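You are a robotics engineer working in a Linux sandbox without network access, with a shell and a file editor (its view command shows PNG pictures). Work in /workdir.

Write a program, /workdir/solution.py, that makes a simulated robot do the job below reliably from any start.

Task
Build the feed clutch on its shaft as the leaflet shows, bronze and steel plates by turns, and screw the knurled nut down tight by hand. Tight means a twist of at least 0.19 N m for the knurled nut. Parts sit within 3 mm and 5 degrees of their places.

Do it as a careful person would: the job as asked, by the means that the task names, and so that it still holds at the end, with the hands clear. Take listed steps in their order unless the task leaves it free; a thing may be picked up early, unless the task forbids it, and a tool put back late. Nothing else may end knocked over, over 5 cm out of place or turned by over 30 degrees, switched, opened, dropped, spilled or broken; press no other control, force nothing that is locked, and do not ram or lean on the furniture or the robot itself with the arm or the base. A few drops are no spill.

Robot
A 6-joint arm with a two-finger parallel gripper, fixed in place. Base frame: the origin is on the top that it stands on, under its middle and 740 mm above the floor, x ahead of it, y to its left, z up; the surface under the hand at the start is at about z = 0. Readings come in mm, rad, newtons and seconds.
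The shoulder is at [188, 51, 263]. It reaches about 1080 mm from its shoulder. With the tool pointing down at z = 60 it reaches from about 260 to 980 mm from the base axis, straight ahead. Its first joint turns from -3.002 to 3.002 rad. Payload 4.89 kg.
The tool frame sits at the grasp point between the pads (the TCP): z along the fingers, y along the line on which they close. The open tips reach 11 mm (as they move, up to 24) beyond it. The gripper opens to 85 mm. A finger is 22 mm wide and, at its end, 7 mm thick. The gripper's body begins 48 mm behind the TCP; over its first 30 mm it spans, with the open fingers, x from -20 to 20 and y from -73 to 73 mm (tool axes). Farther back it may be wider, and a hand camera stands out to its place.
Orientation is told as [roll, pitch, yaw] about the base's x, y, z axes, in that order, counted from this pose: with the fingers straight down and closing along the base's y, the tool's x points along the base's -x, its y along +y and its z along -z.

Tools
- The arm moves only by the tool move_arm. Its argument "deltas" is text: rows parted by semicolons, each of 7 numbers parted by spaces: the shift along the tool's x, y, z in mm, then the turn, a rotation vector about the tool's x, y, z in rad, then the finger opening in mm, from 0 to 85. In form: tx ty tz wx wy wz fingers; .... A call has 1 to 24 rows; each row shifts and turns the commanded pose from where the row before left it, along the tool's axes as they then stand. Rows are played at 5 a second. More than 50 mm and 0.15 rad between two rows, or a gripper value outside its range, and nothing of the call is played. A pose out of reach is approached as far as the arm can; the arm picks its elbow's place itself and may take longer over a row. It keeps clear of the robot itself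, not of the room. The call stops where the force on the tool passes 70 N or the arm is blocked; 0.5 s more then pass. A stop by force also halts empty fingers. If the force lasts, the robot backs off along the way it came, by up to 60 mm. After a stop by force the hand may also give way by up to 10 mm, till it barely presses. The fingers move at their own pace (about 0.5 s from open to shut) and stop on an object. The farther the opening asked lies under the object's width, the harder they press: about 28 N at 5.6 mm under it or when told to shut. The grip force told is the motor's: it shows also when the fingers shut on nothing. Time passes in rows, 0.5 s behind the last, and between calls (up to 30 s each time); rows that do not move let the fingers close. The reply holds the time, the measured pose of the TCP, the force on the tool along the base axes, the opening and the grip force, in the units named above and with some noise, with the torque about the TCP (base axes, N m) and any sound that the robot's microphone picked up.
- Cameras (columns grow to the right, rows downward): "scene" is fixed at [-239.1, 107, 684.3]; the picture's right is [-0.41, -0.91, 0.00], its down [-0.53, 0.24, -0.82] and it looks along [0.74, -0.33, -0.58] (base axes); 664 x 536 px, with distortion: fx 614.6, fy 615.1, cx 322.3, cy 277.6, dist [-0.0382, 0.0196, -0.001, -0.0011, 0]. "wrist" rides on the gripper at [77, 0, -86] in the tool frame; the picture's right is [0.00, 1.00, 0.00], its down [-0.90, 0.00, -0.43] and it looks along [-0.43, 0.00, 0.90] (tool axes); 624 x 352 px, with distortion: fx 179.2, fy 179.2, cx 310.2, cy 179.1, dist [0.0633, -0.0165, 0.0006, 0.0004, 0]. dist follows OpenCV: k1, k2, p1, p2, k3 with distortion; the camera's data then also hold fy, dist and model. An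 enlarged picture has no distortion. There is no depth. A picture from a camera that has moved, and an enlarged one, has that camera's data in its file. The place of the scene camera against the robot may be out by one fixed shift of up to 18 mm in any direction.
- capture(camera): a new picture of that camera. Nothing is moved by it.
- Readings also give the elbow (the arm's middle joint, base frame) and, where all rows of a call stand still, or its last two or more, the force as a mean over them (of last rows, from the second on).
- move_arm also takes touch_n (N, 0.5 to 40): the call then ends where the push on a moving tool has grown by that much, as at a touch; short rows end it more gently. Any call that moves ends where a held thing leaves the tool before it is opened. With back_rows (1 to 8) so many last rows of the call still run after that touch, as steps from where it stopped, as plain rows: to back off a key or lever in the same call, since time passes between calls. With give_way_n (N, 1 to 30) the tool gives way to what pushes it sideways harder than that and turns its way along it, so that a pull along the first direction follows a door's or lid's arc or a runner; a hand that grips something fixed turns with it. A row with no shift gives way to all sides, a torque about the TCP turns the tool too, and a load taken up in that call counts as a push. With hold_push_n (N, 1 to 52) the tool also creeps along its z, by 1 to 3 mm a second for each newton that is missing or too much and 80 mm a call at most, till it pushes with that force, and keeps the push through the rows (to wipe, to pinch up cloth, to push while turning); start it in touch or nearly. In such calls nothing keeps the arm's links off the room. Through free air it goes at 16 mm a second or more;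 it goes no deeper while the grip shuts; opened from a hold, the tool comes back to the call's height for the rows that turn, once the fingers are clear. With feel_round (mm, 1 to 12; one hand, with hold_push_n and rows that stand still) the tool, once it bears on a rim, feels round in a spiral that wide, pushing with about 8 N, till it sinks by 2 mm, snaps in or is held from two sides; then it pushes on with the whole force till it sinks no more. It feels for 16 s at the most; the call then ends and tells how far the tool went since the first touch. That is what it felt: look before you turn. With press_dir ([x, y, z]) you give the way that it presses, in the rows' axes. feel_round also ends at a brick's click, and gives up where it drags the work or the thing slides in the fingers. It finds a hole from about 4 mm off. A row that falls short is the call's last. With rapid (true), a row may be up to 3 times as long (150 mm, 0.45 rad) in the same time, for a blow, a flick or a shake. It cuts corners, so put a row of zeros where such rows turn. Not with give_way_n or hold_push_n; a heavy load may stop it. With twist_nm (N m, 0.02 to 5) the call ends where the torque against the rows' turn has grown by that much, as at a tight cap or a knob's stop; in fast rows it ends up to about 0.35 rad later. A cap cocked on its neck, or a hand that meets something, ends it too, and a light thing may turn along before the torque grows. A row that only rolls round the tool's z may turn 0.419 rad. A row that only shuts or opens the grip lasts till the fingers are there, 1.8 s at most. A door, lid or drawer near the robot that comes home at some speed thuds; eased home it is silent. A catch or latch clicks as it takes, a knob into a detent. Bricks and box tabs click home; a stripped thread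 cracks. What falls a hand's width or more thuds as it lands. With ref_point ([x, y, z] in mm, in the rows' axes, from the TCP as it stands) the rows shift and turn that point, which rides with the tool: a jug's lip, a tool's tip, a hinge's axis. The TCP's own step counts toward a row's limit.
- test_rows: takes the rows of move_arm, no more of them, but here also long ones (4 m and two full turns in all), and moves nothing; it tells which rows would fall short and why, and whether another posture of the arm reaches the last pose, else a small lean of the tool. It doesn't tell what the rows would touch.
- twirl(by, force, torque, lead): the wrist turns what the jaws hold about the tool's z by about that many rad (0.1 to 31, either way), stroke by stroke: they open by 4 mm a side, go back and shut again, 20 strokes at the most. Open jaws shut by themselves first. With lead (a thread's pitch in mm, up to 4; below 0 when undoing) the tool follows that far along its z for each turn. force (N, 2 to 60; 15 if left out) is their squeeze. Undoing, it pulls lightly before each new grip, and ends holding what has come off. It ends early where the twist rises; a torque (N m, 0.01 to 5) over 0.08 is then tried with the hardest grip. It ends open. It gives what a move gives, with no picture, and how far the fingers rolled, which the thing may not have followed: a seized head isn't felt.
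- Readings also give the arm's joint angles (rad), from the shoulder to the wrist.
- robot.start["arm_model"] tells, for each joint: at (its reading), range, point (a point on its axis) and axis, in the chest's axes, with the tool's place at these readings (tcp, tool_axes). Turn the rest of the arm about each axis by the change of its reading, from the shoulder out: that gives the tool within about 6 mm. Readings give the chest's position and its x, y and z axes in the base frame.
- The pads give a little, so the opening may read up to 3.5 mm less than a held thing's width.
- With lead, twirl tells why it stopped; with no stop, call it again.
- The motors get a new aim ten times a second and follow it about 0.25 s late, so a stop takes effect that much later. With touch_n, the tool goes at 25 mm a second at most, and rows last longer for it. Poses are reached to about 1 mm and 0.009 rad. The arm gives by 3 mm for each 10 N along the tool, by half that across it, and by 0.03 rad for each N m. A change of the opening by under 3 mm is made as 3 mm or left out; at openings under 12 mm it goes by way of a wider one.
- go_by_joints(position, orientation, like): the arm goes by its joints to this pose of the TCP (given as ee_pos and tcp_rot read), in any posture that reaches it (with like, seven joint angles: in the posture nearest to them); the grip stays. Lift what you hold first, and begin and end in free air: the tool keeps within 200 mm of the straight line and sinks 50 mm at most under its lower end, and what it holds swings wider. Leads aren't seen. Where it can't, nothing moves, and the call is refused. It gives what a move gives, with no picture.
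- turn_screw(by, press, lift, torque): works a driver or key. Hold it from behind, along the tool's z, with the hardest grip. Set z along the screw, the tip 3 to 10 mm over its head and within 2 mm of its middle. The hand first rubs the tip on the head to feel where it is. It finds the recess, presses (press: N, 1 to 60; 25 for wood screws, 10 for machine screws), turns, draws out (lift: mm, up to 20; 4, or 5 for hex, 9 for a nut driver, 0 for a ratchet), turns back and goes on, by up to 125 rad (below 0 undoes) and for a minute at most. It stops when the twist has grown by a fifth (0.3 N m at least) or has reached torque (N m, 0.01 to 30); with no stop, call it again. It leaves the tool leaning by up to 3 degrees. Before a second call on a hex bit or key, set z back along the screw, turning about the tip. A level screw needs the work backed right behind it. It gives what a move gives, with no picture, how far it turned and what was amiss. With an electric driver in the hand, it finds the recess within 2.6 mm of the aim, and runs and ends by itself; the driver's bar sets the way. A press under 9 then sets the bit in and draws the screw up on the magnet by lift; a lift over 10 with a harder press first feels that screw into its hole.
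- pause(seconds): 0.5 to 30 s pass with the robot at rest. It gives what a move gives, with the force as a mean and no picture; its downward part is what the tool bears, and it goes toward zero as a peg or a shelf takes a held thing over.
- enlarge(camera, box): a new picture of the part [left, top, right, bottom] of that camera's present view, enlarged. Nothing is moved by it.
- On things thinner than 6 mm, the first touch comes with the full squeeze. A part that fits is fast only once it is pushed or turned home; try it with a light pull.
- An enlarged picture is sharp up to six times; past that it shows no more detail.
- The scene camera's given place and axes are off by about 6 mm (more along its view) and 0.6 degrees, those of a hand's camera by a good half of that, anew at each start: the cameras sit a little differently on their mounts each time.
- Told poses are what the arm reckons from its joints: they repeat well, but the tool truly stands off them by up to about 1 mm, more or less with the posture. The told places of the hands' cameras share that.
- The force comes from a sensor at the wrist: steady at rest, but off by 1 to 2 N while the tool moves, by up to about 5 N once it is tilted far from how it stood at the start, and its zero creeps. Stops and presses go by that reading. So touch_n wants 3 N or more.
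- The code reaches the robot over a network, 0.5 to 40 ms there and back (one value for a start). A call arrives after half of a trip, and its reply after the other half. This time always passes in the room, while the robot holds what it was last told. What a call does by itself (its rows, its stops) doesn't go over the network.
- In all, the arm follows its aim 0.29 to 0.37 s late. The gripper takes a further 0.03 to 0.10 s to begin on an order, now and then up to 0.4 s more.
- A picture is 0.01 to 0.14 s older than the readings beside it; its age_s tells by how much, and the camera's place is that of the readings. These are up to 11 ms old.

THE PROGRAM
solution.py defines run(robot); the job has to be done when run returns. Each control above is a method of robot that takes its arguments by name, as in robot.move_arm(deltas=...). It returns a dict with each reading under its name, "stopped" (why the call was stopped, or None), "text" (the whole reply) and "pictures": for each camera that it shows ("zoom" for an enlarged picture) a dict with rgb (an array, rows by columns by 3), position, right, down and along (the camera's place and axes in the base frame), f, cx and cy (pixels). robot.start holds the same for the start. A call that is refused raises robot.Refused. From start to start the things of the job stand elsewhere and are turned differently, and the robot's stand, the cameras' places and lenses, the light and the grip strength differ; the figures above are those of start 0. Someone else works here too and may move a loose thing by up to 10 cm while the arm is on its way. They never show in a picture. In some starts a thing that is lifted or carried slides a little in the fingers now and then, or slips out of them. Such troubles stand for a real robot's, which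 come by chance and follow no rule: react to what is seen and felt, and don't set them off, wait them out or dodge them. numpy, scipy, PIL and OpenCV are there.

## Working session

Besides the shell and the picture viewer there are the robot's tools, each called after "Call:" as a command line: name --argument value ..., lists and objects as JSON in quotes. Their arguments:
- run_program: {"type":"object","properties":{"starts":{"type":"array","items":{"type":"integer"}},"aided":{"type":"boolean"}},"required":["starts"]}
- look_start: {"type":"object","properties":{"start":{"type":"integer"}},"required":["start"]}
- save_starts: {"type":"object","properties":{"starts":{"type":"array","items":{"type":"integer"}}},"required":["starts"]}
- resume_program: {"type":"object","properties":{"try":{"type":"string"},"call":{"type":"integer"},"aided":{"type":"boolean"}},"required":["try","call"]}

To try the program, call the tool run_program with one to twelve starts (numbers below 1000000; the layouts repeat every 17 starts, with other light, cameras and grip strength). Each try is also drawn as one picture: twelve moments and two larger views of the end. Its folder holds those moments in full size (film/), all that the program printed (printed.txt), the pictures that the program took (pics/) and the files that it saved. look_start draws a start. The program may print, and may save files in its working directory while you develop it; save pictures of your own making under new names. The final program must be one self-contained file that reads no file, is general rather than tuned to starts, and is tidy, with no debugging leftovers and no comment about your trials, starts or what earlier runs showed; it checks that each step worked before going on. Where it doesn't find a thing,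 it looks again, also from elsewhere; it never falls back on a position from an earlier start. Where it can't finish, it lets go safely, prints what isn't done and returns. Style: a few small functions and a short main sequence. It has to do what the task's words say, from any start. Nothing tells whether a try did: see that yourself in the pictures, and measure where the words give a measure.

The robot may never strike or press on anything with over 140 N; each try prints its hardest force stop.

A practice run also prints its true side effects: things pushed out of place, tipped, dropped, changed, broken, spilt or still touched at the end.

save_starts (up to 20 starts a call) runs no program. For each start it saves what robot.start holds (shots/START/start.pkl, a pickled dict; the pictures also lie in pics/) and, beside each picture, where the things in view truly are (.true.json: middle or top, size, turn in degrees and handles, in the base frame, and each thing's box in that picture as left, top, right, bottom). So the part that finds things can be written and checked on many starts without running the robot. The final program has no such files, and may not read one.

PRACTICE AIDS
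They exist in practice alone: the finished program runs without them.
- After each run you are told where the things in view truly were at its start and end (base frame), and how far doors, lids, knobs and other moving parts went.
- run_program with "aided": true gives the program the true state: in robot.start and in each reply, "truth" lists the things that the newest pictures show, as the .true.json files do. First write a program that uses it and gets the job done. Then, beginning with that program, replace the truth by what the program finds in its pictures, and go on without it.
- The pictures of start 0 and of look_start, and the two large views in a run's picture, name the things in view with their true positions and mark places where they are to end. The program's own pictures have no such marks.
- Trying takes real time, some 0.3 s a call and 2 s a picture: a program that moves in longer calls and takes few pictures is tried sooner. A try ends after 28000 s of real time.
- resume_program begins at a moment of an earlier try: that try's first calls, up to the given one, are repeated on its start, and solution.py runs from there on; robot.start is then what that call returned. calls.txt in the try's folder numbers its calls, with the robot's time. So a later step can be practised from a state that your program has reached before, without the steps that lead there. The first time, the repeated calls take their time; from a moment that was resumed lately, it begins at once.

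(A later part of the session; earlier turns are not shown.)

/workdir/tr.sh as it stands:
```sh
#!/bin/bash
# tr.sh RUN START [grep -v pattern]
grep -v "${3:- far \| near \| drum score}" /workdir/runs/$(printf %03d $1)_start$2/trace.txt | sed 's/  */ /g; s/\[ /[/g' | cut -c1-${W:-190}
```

Call:
run_program --starts '[47,48,49,50,51,52,53,54,55,56]'

```text
start 47: the program ran to its end; ended at 728 s after 403 calls; force stops 0; side effects: none; picture: runs/044_start47/film.png
truly, at the start (base frame, mm): thrust ring middle [848.0, -412.0, 26.0], turned 178.0 degrees; clutch drum middle [738.0, -127.0, 24.0], turned 154.0 degrees; splined hub middle [505.0, -365.0, 21.0], turned -134.0 degrees; lugged bronze plate middle [854.0, -232.0, 26.0], turned 162.0 degrees; splined steel plate middle [352.0, -227.0, 26.0], turned -169.0 degrees; lugged bronze plate middle [763.0, -229.0, 26.0], turned 170.0 degrees; splined steel plate middle [261.0, -217.0, 26.0], turned -135.0 degrees; lugged bronze plate middle [671.0, -225.0, 26.0], turned 178.0 degrees; splined steel plate middle [169.0, -208.0, 26.0], turned -101.0 degrees; lugged bronze plate middle [851.0, -322.0, 26.0], turned -174.0 degrees; splined steel plate middle [343.0, -316.0, 26.0], turned -67.0 degrees; lugged bronze plate middle [759.0, -319.0, 26.0], turned -166.0 degrees; pressure plate middle [251.0, -307.0, 21.0], turned 174.0 degrees; clutch spring middle [448.0, -271.0, 18.0], turned 48.0 degrees; spring collar middle [334.0, -406.0, 27.0], turned 174.0 degrees; knurled nut middle [262.0, -380.0, 21.0], turned -177.0 degrees
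truly, at the end (base frame, mm): clutch drum middle [520.0, -275.0, 62.0], turned 91.0 degrees; lugged bronze plate middle [520.0, -274.0, 79.0], turned -179.0 degrees; lugged bronze plate middle [520.0, -275.0, 66.0], turned -178.0 degrees; lugged bronze plate middle [520.0, -275.0, 54.0], turned 178.0 degrees; lugged bronze plate middle [520.0, -275.0, 73.0], turned -180.0 degrees; lugged bronze plate middle [520.0, -275.0, 60.0], turned -180.0 degrees; pressure plate middle [520.0, -275.0, 88.0], turned -122.0 degrees; clutch spring middle [519.0, -275.0, 106.0], turned 43.0 degrees; spring collar middle [520.0, -276.0, 120.0], turned -152.0 degrees; knurled nut middle [520.0, -275.0, 130.0], turned -147.0 degrees; leaflet middle [520.0, -564.0, 133.0], turned 180.0 degrees; parts board middle [759.0, -314.0, 14.0], turned 178.0 degrees; parts board middle [252.0, -302.0, 14.0], turned 174.0 degrees
Setback: the fingers did not close on the steel plate.
The clutch is built and its nut is tight.

start 48: the program ran to its end; ended at 747 s after 410 calls; force stops 0; side effects: none; picture: runs/044_start48/film.png
truly, at the start (base frame, mm): thrust ring middle [771.0, -418.0, 26.0], turned 179.0 degrees; clutch drum middle [891.0, -246.0, 24.0], turned -118.0 degrees; splined hub middle [846.0, -426.0, 21.0], turned -147.0 degrees; lugged bronze plate middle [774.0, -238.0, 26.0], turned 163.0 degrees; splined steel plate middle [297.0, -257.0, 26.0], turned -159.0 degrees; lugged bronze plate middle [682.0, -237.0, 26.0], turned 171.0 degrees; splined steel plate middle [206.0, -263.0, 26.0], turned -125.0 degrees; lugged bronze plate middle [590.0, -235.0, 26.0], turned 179.0 degrees; splined steel plate middle [114.0, -270.0, 26.0],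 turned -91.0 degrees; lugged bronze plate middle [773.0, -328.0, 26.0], turned -173.0 degrees; splined steel plate middle [304.0, -346.0, 26.0], turned -57.0 degrees; lugged bronze plate middle [681.0, -327.0, 26.0], turned -165.0 degrees; pressure plate middle [192.0, -358.0, 21.0], turned 48.0 degrees; clutch spring middle [399.0, -366.0, 18.0], turned 1.0 degrees; spring collar middle [310.0, -436.0, 27.0], turned -176.0 degrees; knurled nut middle [164.0, -499.0, 14.0], turned 67.0 degrees
truly, at the end (base frame, mm): clutch drum middle [470.0, -325.0, 62.0], turned -179.0 degrees; lugged bronze plate middle [470.0, -325.0, 79.0], turned 90.0 degrees; lugged bronze plate middle [470.0, -325.0, 67.0], turned -180.0 degrees; lugged bronze plate middle [471.0, -325.0, 54.0], turned -180.0 degrees; lugged bronze plate middle [470.0, -325.0, 73.0], turned -180.0 degrees; lugged bronze plate middle [470.0, -324.0, 60.0], turned -179.0 degrees; pressure plate middle [470.0, -325.0, 88.0], turned 122.0 degrees; clutch spring middle [470.0, -324.0, 105.0], turned 29.0 degrees; spring collar middle [470.0, -325.0, 119.0], turned -142.0 degrees; knurled nut middle [470.0, -325.0, 130.0], turned 110.0 degrees; leaflet middle [428.0, -609.0, 133.0], turned -178.0 degrees; parts board middle [681.0, -322.0, 14.0], turned 179.0 degrees; parts board middle [212.0, -348.0, 14.0], turned -176.0 degrees
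The clutch is built and its nut is tight.

start 49: the program ran to its end; ended at 740 s after 399 calls; force stops 2, the hardest at 70 N; side effects: none; picture: runs/044_start49/film.png
truly, at the start (base frame, mm): thrust ring middle [116.0, 545.0, 26.0], turned -45.0 degrees; clutch drum middle [325.0, 274.0, 24.0], turned 112.0 degrees; lugged bronze plate middle [-12.0, 418.0, 26.0], turned -61.0 degrees; splined steel plate middle [319.0, -52.0, 26.0], turned -3.0 degrees; lugged bronze plate middle [53.0, 353.0, 26.0], turned -53.0 degrees; splined steel plate middle [405.0, -83.0, 26.0], turned 31.0 degrees; lugged bronze plate middle [118.0, 288.0, 26.0], turned -45.0 degrees; splined steel plate middle [492.0, -115.0, 26.0], turned 65.0 degrees; lugged bronze plate middle [52.0, 481.0, 26.0], turned -37.0 degrees; splined steel plate middle [350.0, 33.0, 26.0], turned 99.0 degrees; lugged bronze plate middle [117.0, 416.0, 26.0], turned -29.0 degrees; pressure plate middle [436.0, 1.0, 21.0], turned -20.0 degrees; clutch spring middle [240.0, 141.0, 18.0], turned 4.0 degrees; spring collar middle [381.0, 117.0, 27.0], turned -20.0 degrees; knurled nut middle [496.0, 53.0, 21.0], turned -103.0 degrees; leaflet middle [460.0, 419.0, 133.0], turned -46.0 degrees
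truly, at the end (base frame, mm): clutch drum middle [251.0, 208.0, 62.0], turned 135.0 degrees; lugged bronze plate middle [252.0, 209.0, 73.0], turned -134.0 degrees; lugged bronze plate middle [251.0, 208.0, 60.0], turned -45.0 degrees; lugged bronze plate middle [252.0, 208.0, 54.0], turned -44.0 degrees; lugged bronze plate middle [251.0, 209.0, 79.0], turned -44.0 degrees; lugged bronze plate middle [252.0, 208.0, 66.0], turned -44.0 degrees; pressure plate middle [251.0, 208.0, 88.0], turned 18.0 degrees; clutch spring middle [251.0, 209.0, 106.0], turned 35.0 degrees; spring collar middle [251.0, 209.0, 120.0], turned -2.0 degrees; knurled nut middle [251.0, 209.0, 130.0], turned -70.0 degrees; leaflet middle [460.0, 419.0, 133.0], turned -46.0 degrees; parts board middle [114.0, 413.0, 14.0], turned -45.0 degrees; parts board middle [434.0, -3.0, 14.0], turned -20.0 degrees
The clutch is built and its nut is tight.

start 50: the program ran to its end; ended at 725 s after 409 calls; force stops 0; side effects: none; picture: runs/044_start50/film.png
truly, at the start (base frame, mm): thrust ring middle [902.0, -395.0, 26.0], turned 174.0 degrees; clutch drum middle [602.0, -407.0, 24.0], turned 9.0 degrees; splined hub middle [837.0, -537.0, 21.0], turned -123.0 degrees; lugged bronze plate middle [919.0, -215.0, 26.0], turned 158.0 degrees; splined steel plate middle [439.0, -233.0, 26.0], turned -161.0 degrees; lugged bronze plate middle [828.0, -207.0, 26.0], turned 166.0 degrees; splined steel plate middle [348.0, -237.0, 26.0], turned -127.0 degrees; lugged bronze plate middle [736.0, -198.0, 26.0], turned 174.0 degrees; splined steel plate middle [256.0, -240.0, 26.0], turned -93.0 degrees; lugged bronze plate middle [911.0, -305.0, 26.0], turned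 -178.0 degrees; splined steel plate middle [443.0, -323.0, 26.0], turned -59.0 degrees; lugged bronze plate middle [819.0, -296.0, 26.0], turned -170.0 degrees; pressure plate middle [282.0, -353.0, 21.0], turned -22.0 degrees; clutch spring middle [265.0, -515.0, 12.0], turned 97.0 degrees; spring collar middle [446.0, -413.0, 27.0], turned -178.0 degrees; knurled nut middle [362.0, -437.0, 21.0], turned -36.0 degrees
truly, at the end (base frame, mm): clutch drum middle [570.0, -325.0, 62.0], turned 0.0 degrees; lugged bronze plate middle [569.0, -325.0, 79.0], turned 179.0 degrees; lugged bronze plate middle [570.0, -324.0, 66.0], turned 179.0 degrees; lugged bronze plate middle [569.0, -324.0, 54.0], turned 178.0 degrees; lugged bronze plate middle [569.0, -325.0, 73.0], turned 179.0 degrees; lugged bronze plate middle [570.0, -325.0, 60.0], turned 178.0 degrees; pressure plate middle [570.0, -325.0, 88.0], turned 57.0 degrees; clutch spring middle [571.0, -325.0, 106.0], turned 135.0 degrees; spring collar middle [570.0, -325.0, 120.0], turned -157.0 degrees; knurled nut middle [570.0, -325.0, 130.0], turned -8.0 degrees; leaflet middle [562.0, -611.0, 133.0], turned -174.0 degrees; parts board middle [351.0, -322.0, 14.0], turned -178.0 degrees; parts board middle [820.0, -291.0, 14.0], turned 174.0 degrees
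The clutch is built and its nut is tight.

start 51: the program ran to its end; ended at 763 s after 421 calls; force stops 0; side effects: none; picture: runs/044_start51/film.png
truly, at the start (base frame, mm): thrust ring middle [864.0, -394.0, 26.0], turned 175.0 degrees; clutch drum middle [945.0, -409.0, 24.0], turned -70.0 degrees; splined hub middle [637.0, -376.0, 35.0], turned -137.0 degrees; lugged bronze plate middle [879.0, -214.0, 26.0], turned 159.0 degrees; splined steel plate middle [399.0, -184.0, 26.0], turned -158.0 degrees; lugged bronze plate middle [787.0, -207.0, 26.0], turned 167.0 degrees; splined steel plate middle [307.0, -192.0, 26.0], turned -124.0 degrees; lugged bronze plate middle [696.0, -199.0, 26.0], turned 175.0 degrees; splined steel plate middle [216.0, -201.0, 26.0], turned -90.0 degrees; lugged bronze plate middle [872.0, -304.0, 26.0], turned -177.0 degrees; splined steel plate middle [407.0, -274.0, 26.0], turned -56.0 degrees; lugged bronze plate middle [780.0, -296.0, 26.0], turned -169.0 degrees; pressure plate middle [274.0, -360.0, 21.0], turned -145.0 degrees; clutch spring middle [111.0, -335.0, 12.0], turned -101.0 degrees; spring collar middle [415.0, -363.0, 27.0], turned -175.0 degrees; knurled nut middle [299.0, -420.0, 15.0], turned 82.0 degrees
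truly, at the end (base frame, mm): clutch drum middle [520.0, -275.0, 62.0], turned -85.0 degrees; lugged bronze plate middle [520.0, -275.0, 79.0], turned 95.0 degrees; lugged bronze plate middle [520.0, -275.0, 66.0], turned -173.0 degrees; lugged bronze plate middle [520.0, -275.0, 54.0], turned -174.0 degrees; lugged bronze plate middle [520.0, -275.0, 73.0], turned -174.0 degrees; lugged bronze plate middle [520.0, -275.0, 60.0], turned -175.0 degrees; pressure plate middle [520.0, -275.0, 87.0], turned -113.0 degrees; clutch spring middle [520.0, -275.0, 105.0], turned -91.0 degrees; spring collar middle [520.0, -275.0, 119.0], turned -152.0 degrees; knurled nut middle [520.0, -275.0, 130.0], turned 114.0 degrees; parts board middle [315.0, -277.0, 14.0], turned -175.0 degrees; leaflet middle [448.0, -563.0, 133.0], turned -179.0 degrees; parts board middle [780.0, -291.0, 14.0], turned 175.0 degrees
The clutch is built and its nut is tight.

start 52: the program ran to its end; ended at 780 s after 423 calls; force stops 0; side effects: none; picture: runs/044_start52/film.png
truly, at the start (base frame, mm): thrust ring middle [863.0, -459.0, 26.0], turned 172.0 degrees; clutch drum middle [699.0, -448.0, 38.0], turned -30.0 degrees; splined hub middle [989.0, -435.0, 21.0], turned -84.0 degrees; lugged bronze plate middle [888.0, -281.0, 26.0], turned 156.0 degrees; splined steel plate middle [391.0, -152.0, 26.0], turned -166.0 degrees; lugged bronze plate middle [797.0, -268.0, 26.0], turned 164.0 degrees; splined steel plate middle [299.0, -148.0, 26.0], turned -132.0 degrees; lugged bronze plate middle [706.0, -255.0, 26.0], turned 172.0 degrees; splined steel plate middle [207.0, -143.0, 26.0], turned -98.0 degrees; lugged bronze plate middle [875.0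, -370.0, 26.0], turned 180.0 degrees; splined steel plate middle [387.0, -242.0, 26.0], turned -64.0 degrees; lugged bronze plate middle [784.0, -357.0, 26.0], turned -172.0 degrees; pressure plate middle [298.0, -291.0, 21.0], turned -52.0 degrees; clutch spring middle [178.0, -314.0, 26.0], turned -116.0 degrees; spring collar middle [382.0, -332.0, 27.0], turned 177.0 degrees; knurled nut middle [271.0, -376.0, 14.0], turned -99.0 degrees
truly, at the end (base frame, mm): clutch drum middle [570.0, -325.0, 62.0], turned -1.0 degrees; lugged bronze plate middle [570.0, -326.0, 79.0], turned 178.0 degrees; lugged bronze plate middle [570.0, -326.0, 66.0], turned 178.0 degrees; lugged bronze plate middle [569.0, -325.0, 54.0], turned 178.0 degrees; splined steel plate middle [570.0, -325.0, 76.0], turned -120.0 degrees; lugged bronze plate middle [570.0, -326.0, 73.0], turned 178.0 degrees; lugged bronze plate middle [570.0, -325.0, 60.0], turned 178.0 degrees; pressure plate middle [570.0, -325.0, 87.0], turned 1.0 degrees; clutch spring middle [569.0, -325.0, 105.0], turned -72.0 degrees; spring collar middle [570.0, -325.0, 119.0], turned -159.0 degrees; knurled nut middle [570.0, -325.0, 130.0], turned -47.0 degrees; parts board middle [785.0, -352.0, 14.0], turned 172.0 degrees; leaflet middle [586.0, -628.0, 133.0], turned -179.0 degrees; parts board middle [295.0, -232.0, 14.0], turned 177.0 degrees
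Setback: the fingers did not close on the steel plate.
The clutch is built and its nut is tight.

start 53: the program ran to its end; ended at 703 s after 396 calls; force stops 0; side effects: none; picture: runs/044_start53/film.png
truly, at the start (base frame, mm): thrust ring middle [939.0, -321.0, 26.0], turned -159.0 degrees; clutch drum middle [948.0, -397.0, 24.0], turned 99.0 degrees; splined hub middle [706.0, -353.0, 35.0], turned 66.0 degrees; lugged bronze plate middle [875.0, -153.0, 26.0], turned -175.0 degrees; splined steel plate middle [444.0, -150.0, 26.0], turned -161.0 degrees; lugged bronze plate middle [789.0, -186.0, 26.0], turned -167.0 degrees; splined steel plate middle [352.0, -154.0, 26.0], turned -127.0 degrees; lugged bronze plate middle [703.0, -218.0, 26.0], turned -159.0 degrees; splined steel plate middle [261.0, -158.0, 26.0], turned -93.0 degrees; lugged bronze plate middle [907.0, -237.0, 26.0], turned -151.0 degrees; splined steel plate middle [448.0, -240.0, 26.0], turned -59.0 degrees; lugged bronze plate middle [821.0, -270.0, 26.0], turned -143.0 degrees; pressure plate middle [333.0, -243.0, 21.0], turned -47.0 degrees; clutch spring middle [235.0, -320.0, 26.0], turned 93.0 degrees; spring collar middle [452.0, -330.0, 27.0], turned -178.0 degrees; knurled nut middle [306.0, -528.0, 7.0], turned 126.0 degrees
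truly, at the end (base frame, mm): clutch drum middle [570.0, -325.0, 62.0], turned 90.0 degrees; lugged bronze plate middle [570.0, -325.0, 79.0], turned 180.0 degrees; lugged bronze plate middle [570.0, -325.0, 66.0], turned 179.0 degrees; lugged bronze plate middle [570.0, -325.0, 54.0], turned 180.0 degrees; lugged bronze plate middle [570.0, -325.0, 73.0], turned 179.0 degrees; lugged bronze plate middle [570.0, -325.0, 60.0], turned -180.0 degrees; pressure plate middle [570.0, -325.0, 87.0], turned 1.0 degrees; clutch spring middle [569.0, -325.0, 105.0], turned 121.0 degrees; spring collar middle [570.0, -325.0, 119.0], turned -176.0 degrees; knurled nut middle [570.0, -325.0, 130.0], turned 153.0 degrees; leaflet middle [626.0, -571.0, 133.0], turned 180.0 degrees; parts board middle [356.0, -239.0, 14.0], turned -178.0 degrees; parts board middle [819.0, -265.0, 14.0], turned -159.0 degrees
Setback: the clutch spring has moved.
The clutch is built and its nut is tight.

start 54: the program ran to its end; ended at 849 s after 454 calls; force stops 0; side effects: none; picture: runs/044_start54/film.png
truly, at the start (base frame, mm): thrust ring middle [952.0, -342.0, 26.0], turned -164.0 degrees; clutch drum middle [716.0, -358.0, 38.0], turned 22.0 degrees; splined hub middle [863.0, -525.0, 21.0], turned 64.0 degrees; lugged bronze plate middle [901.0, -170.0, 26.0], turned -180.0 degrees; splined steel plate middle [474.0, -199.0, 26.0], turned 178.0 degrees; lugged bronze plate middle [813.0, -195.0, 26.0], turned -172.0 degrees; splined steel plate middle [387.0, -168.0, 26.0], turned -148.0 degrees; lugged bronze plate middle [725.0, -221.0, 26.0], turned -164.0 degrees; splined steel plate middle [300.0, -138.0, 26.0], turned -114.0 degrees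; lugged bronze plate middle [926.0, -256.0, 26.0], turned -156.0 degrees; splined steel plate middle [444.0, -284.0, 26.0], turned -80.0 degrees; lugged bronze plate middle [838.0, -282.0, 26.0], turned -148.0 degrees; pressure plate middle [314.0, -248.0, 21.0], turned 80.0 degrees; clutch spring middle [271.0, -319.0, 26.0], turned -127.0 degrees; spring collar middle [415.0, -369.0, 27.0], turned 161.0 degrees; knurled nut middle [359.0, -368.0, 21.0], turned -6.0 degrees
truly, at the end (base frame, mm): clutch drum middle [570.0, -325.0, 62.0], turned 0.0 degrees; lugged bronze plate middle [570.0, -325.0, 79.0], turned 178.0 degrees; lugged bronze plate middle [570.0, -325.0, 66.0], turned 177.0 degrees; lugged bronze plate middle [570.0, -325.0, 54.0], turned 179.0 degrees; lugged bronze plate middle [570.0, -325.0, 73.0], turned 177.0 degrees; lugged bronze plate middle [571.0, -325.0, 60.0], turned 178.0 degrees; pressure plate middle [570.0, -325.0, 87.0], turned 119.0 degrees; clutch spring middle [569.0, -324.0, 105.0], turned -90.0 degrees; spring collar middle [570.0, -325.0, 119.0], turned 174.0 degrees; knurled nut middle [570.0, -325.0, 130.0], turned 12.0 degrees; leaflet middle [535.0, -588.0, 133.0], turned -170.0 degrees; parts board middle [359.0, -249.0, 14.0], turned 161.0 degrees; parts board middle [837.0, -277.0, 14.0], turned -164.0 degrees
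Setback: the clutch drum slipped out of the fingers.
Setback: the clutch drum slipped out of the fingers.
The clutch is built and its nut is tight.

start 55: the program ran to its end; ended at 698 s after 383 calls; force stops 0; side effects: none; picture: runs/044_start55/film.png
truly, at the start (base frame, mm): thrust ring middle [877.0, -358.0, 26.0], turned -177.0 degrees; clutch drum middle [884.0, -484.0, 24.0], turned 125.0 degrees; splined hub middle [557.0, -389.0, 21.0], turned 165.0 degrees; lugged bronze plate middle [867.0, -178.0, 26.0], turned 167.0 degrees; splined steel plate middle [396.0, -182.0, 26.0], turned 180.0 degrees; lugged bronze plate middle [775.0, -183.0, 26.0], turned 175.0 degrees; splined steel plate middle [308.0, -155.0, 26.0], turned -146.0 degrees; lugged bronze plate middle [684.0, -188.0, 26.0], turned -177.0 degrees; splined steel plate middle [220.0, -128.0, 26.0], turned -112.0 degrees; lugged bronze plate middle [872.0, -268.0, 26.0], turned -169.0 degrees; splined steel plate middle [369.0, -268.0, 26.0], turned -78.0 degrees; lugged bronze plate middle [780.0, -273.0, 26.0], turned -161.0 degrees; pressure plate middle [209.0, -266.0, 21.0], turned 69.0 degrees; clutch spring middle [120.0, -227.0, 12.0], turned 95.0 degrees; spring collar middle [343.0, -354.0, 27.0], turned 163.0 degrees; knurled nut middle [238.0, -475.0, 7.0], turned -165.0 degrees
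truly, at the end (base frame, mm): clutch drum middle [520.0, -275.0, 62.0], turned 88.0 degrees; lugged bronze plate middle [520.0, -275.0, 79.0], turned 175.0 degrees; lugged bronze plate middle [520.0, -275.0, 66.0], turned 174.0 degrees; lugged bronze plate middle [520.0, -275.0, 54.0], turned 175.0 degrees; lugged bronze plate middle [520.0, -275.0, 73.0], turned 176.0 degrees; lugged bronze plate middle [520.0, -275.0, 60.0], turned 176.0 degrees; pressure plate middle [520.0, -275.0, 87.0], turned 116.0 degrees; clutch spring middle [520.0, -275.0, 105.0], turned 120.0 degrees; spring collar middle [520.0, -275.0, 119.0], turned -165.0 degrees; knurled nut middle [520.0, -275.0, 130.0], turned -118.0 degrees; leaflet middle [531.0, -555.0, 133.0], turned -179.0 degrees; parts board middle [283.0, -236.0, 14.0], turned 163.0 degrees; parts board middle [780.0, -268.0, 14.0], turned -177.0 degrees
Setback: the clutch spring slipped out of the fingers.
The clutch is built and its nut is tight.

start 56: the program ran to its end; ended at 721 s after 390 calls; force stops 0; side effects: none; picture: runs/044_start56/film.png
truly, at the start (base frame, mm): thrust ring middle [862.0, -325.0, 26.0], turned -157.0 degrees; clutch drum middle [658.0, -313.0, 38.0], turned -157.0 degrees; splined hub middle [594.0, -379.0, 21.0], turned -15.0 degrees; lugged bronze plate middle [792.0, -159.0, 26.0], turned -173.0 degrees; splined steel plate middle [307.0, -274.0, 26.0], turned -160.0 degrees; lugged bronze plate middle [707.0, -195.0, 26.0], turned -165.0 degrees; splined steel plate middle [216.0, -279.0, 26.0], turned -126.0 degrees; lugged bronze plate middle [623.0, -230.0, 26.0], turned -157.0 degrees; splined steel plate middle [124.0, -283.0, 26.0],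 turned -92.0 degrees; lugged bronze plate middle [827.0, -242.0, 26.0], turned -149.0 degrees; splined steel plate middle [312.0, -364.0, 26.0], turned -58.0 degrees; lugged bronze plate middle [742.0, -278.0, 26.0], turned -141.0 degrees; pressure plate middle [175.0, -372.0, 21.0], turned -133.0 degrees; clutch spring middle [230.0, -188.0, 12.0], turned -31.0 degrees; spring collar middle [317.0, -454.0, 27.0], turned -177.0 degrees; knurled nut middle [210.0, -487.0, 21.0], turned -167.0 degrees
truly, at the end (base frame, mm): clutch drum middle [470.0, -325.0, 62.0], turned -180.0 degrees; lugged bronze plate middle [469.0, -325.0, 73.0], turned 180.0 degrees; lugged bronze plate middle [470.0, -325.0, 60.0], turned 179.0 degrees; lugged bronze plate middle [470.0, -324.0, 54.0], turned 179.0 degrees; lugged bronze plate middle [469.0, -325.0, 79.0], turned -180.0 degrees; lugged bronze plate middle [469.0, -325.0, 66.0], turned -180.0 degrees; pressure plate middle [470.0, -325.0, 88.0], turned -60.0 degrees; clutch spring middle [469.0, -324.0, 106.0], turned -23.0 degrees; spring collar middle [470.0, -325.0, 120.0], turned -160.0 degrees; knurled nut middle [470.0, -325.0, 130.0], turned -137.0 degrees; leaflet middle [470.0, -614.0, 133.0], turned 180.0 degrees; parts board middle [220.0, -364.0, 14.0], turned -177.0 degrees; parts board middle [740.0, -273.0, 14.0], turned -157.0 degrees
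The clutch is built and its nut is tight.
```

```bash
cd /workdir && ls && W=150 ./tr.sh 44 49 zzz | grep -n '!' ; wc -l src/*
```

```text
__pycache__
build.sh
dev.py
dev_head.py
devtools.py
dims.py
ed.py
final.py
lib.py
m_probe.py
m_survey.py
m_try.py
m_x.py
m_y.py
mont.py
my
pics
pv.py
resume.py
runs
salvage.py
shots
show.py
simstate.py
solution.py
src
src_bak_034
start0
summ.py
t1.py
t10.py
t11.py
t12.py
t13.py
t14.py
t15.py
t16.py
t17.py
t18.py
t19.py
t2.py
t20.py
t21.py
t22.py
t23.py
t24.py
t25.py
t26.py
t27.py
t28.py
t29.py
t3.py
t30.py
t31.py
t32.py
t33.py
t34.py
t35.py
t36.py
t37.py
t38.py
t39.py
t4.py
t40.py
t41.py
t42.py
t43.py
t5.py
t6.py
t7.py
t8.py
t9.py
tr.sh
28:135 ! move_arm t=175 F=[-0.2, 0.0, 0.2] gap=60.8 stopped in row 1: the force on the tool passed its limit at 70 N (the readings are from after the sto
30:136 ! move_arm t=176 F=[0.0, 0.0, 0.3] gap=70.0 stopped in row 1: the force on the tool passed its limit at 70 N (the readings are from after the stop
122:390 ! twirl t=638 F=[0.4, 0.3, 0.5] gap=53.2 fingers rolled: 16.005 | strokes: 7
123:391 ! twirl t=705 F=[0.4, 0.1, 0.1] gap=52.4 fingers rolled: 16.005 | strokes: 7
124:392 ! twirl t=733 F=[-0.1, 0.6, 0.4] gap=52.8 fingers rolled: 3.91 | strokes: 4 | stopped: the twist at the wrist rose to the torque asked for
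   92 src/a_geometry.py
  187 src/b_shapes.py
  185 src/c_vision.py
  302 src/d_arm.py
  103 src/e_plan.py
  158 src/f_bench.py
  156 src/g_survey.py
  193 src/h_handling.py
  295 src/i_mounting.py
   60 src/j_main.py
 1731 total
```

```bash
cd /workdir && W=220 ./tr.sh 44 49 zzz | sed -n 15,45p; sed -n 125,145p runs/044_start49/calls.txt | cut -c1-260
```

```text
103 far score=0.66 part=splined hub [-71.9 315.5 0. ] yaw 31.2 tilt 0.0
105 near score=0.63 part=splined hub [-72.1 315.5 0. ] yaw 29.6 tilt 0.0
108 gripped gap=28.40 off=[0.2 -0.51 0.53] lean=0.00
111 held score=0.64 part=splined hub [251.4 206.3 145.1] yaw -44.0 tilt 0.2 expected=[250.7 206.8 145.4]
117 lowered short=-0.55 at=[-0.12 0.13 59.45]
121 seated score=0.55 part=splined hub [250.7 208.2 47.9] yaw 135.9 tilt 0.6 off=[-0.03 0.03 -0.08]
121 drum score=0.52 yaw=133.79
123 far score=0.87 part=bronze plate [118.2 286.7 24. ] yaw 45.0 tilt 0.0
125 near score=0.87 part=bronze plate [117.9 286.7 24. ] yaw 44.9 tilt 0.0
128 gripped gap=60.80 off=[0.13 -0.02 -0.15] lean=0.00
131 held score=0.91 part=bronze plate [251.1 208. 147. ] yaw 44.0 tilt 1.3 expected=[250.6 208.2 146.4]
133 lowered short=1.36 at=[0.39 -0.3 73.86]
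134 pressed turn=0 short=-2.74
135 ! move_arm t=175 F=[-0.2, 0.0, 0.2] gap=60.8 stopped in row 1: the force on the tool passed its limit at 70 N (the readings are from after the stop); the commanded pose is now the measured one
135 lowered short=-2.44 at=[-0.07 -0.19 70.06]
136 ! move_arm t=176 F=[0.0, 0.0, 0.3] gap=70.0 stopped in row 1: the force on the tool passed its limit at 70 N (the readings are from after the stop); the commanded pose is now the measured one
139 seated score=0.74 part=bronze plate [251.1 206.8 52.7] yaw 134.0 tilt 0.5 off=[0.4 -1.36 0.65]
141 far score=0.81 part=steel plate [349.4 32.6 24. ] yaw 38.9 tilt 0.0
143 near score=0.81 part=steel plate [349.7 32.9 24. ] yaw 39.0 tilt 0.0
146 gripped gap=50.00 off=[0.05 0.5 0.2 ] lean=0.00
149 held score=0.81 part=steel plate [250.7 208. 146.6] yaw 75.6 tilt 0.2 expected=[251. 207.6 146.3]
154 lowered short=0.71 at=[-0.21 0.15 88.21]
158 seated score=0.67 part=steel plate [250.7 208.3 55.7] yaw 134.6 tilt 0.5 off=[-0. 0.15 0.15]
158 drum score=0.57 yaw=133.78
160 far score=0.87 part=bronze plate [53.6 351.7 24. ] yaw 36.9 tilt 0.0
162 near score=0.87 part=bronze plate [53.3 351.9 24. ] yaw 36.9 tilt 0.0
165 gripped gap=60.80 off=[0.06 0.42 -0.15] lean=0.00
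168 held score=0.89 part=bronze plate [250.6 207.9 145.9] yaw 43.9 tilt 0.6 expected=[250.8 208. 145.7]
170 lowered short=0.73 at=[-0.12 0.03 73.03]
174 seated score=0.76 part=bronze plate [250.5 207.9 58. ] yaw 132.7 tilt 0.5 off=[-0.22 -0.21 -0.28]
176 far score=0.81 part=steel plate [318.8 -52. 24. ] yaw -3.1 tilt 0.0
125 154.8 s enlarge
126 157.3 s move_arm
127 159.2 s move_arm
128 160.9 s move_arm
129 162.6 s move_arm
130 166.3 s move_arm
131 166.3 s enlarge
132 167.5 s move_arm
133 172.6 s move_arm
134 173.9 s move_arm
135 175.0 s move_arm
136 175.6 s move_arm
137 177.3 s move_arm
138 178.4 s move_arm
139 178.5 s enlarge
140 189.1 s move_arm
141 189.1 s enlarge
142 190.9 s move_arm
143 190.9 s enlarge
144 192.7 s move_arm
145 194.6 s move_arm
```

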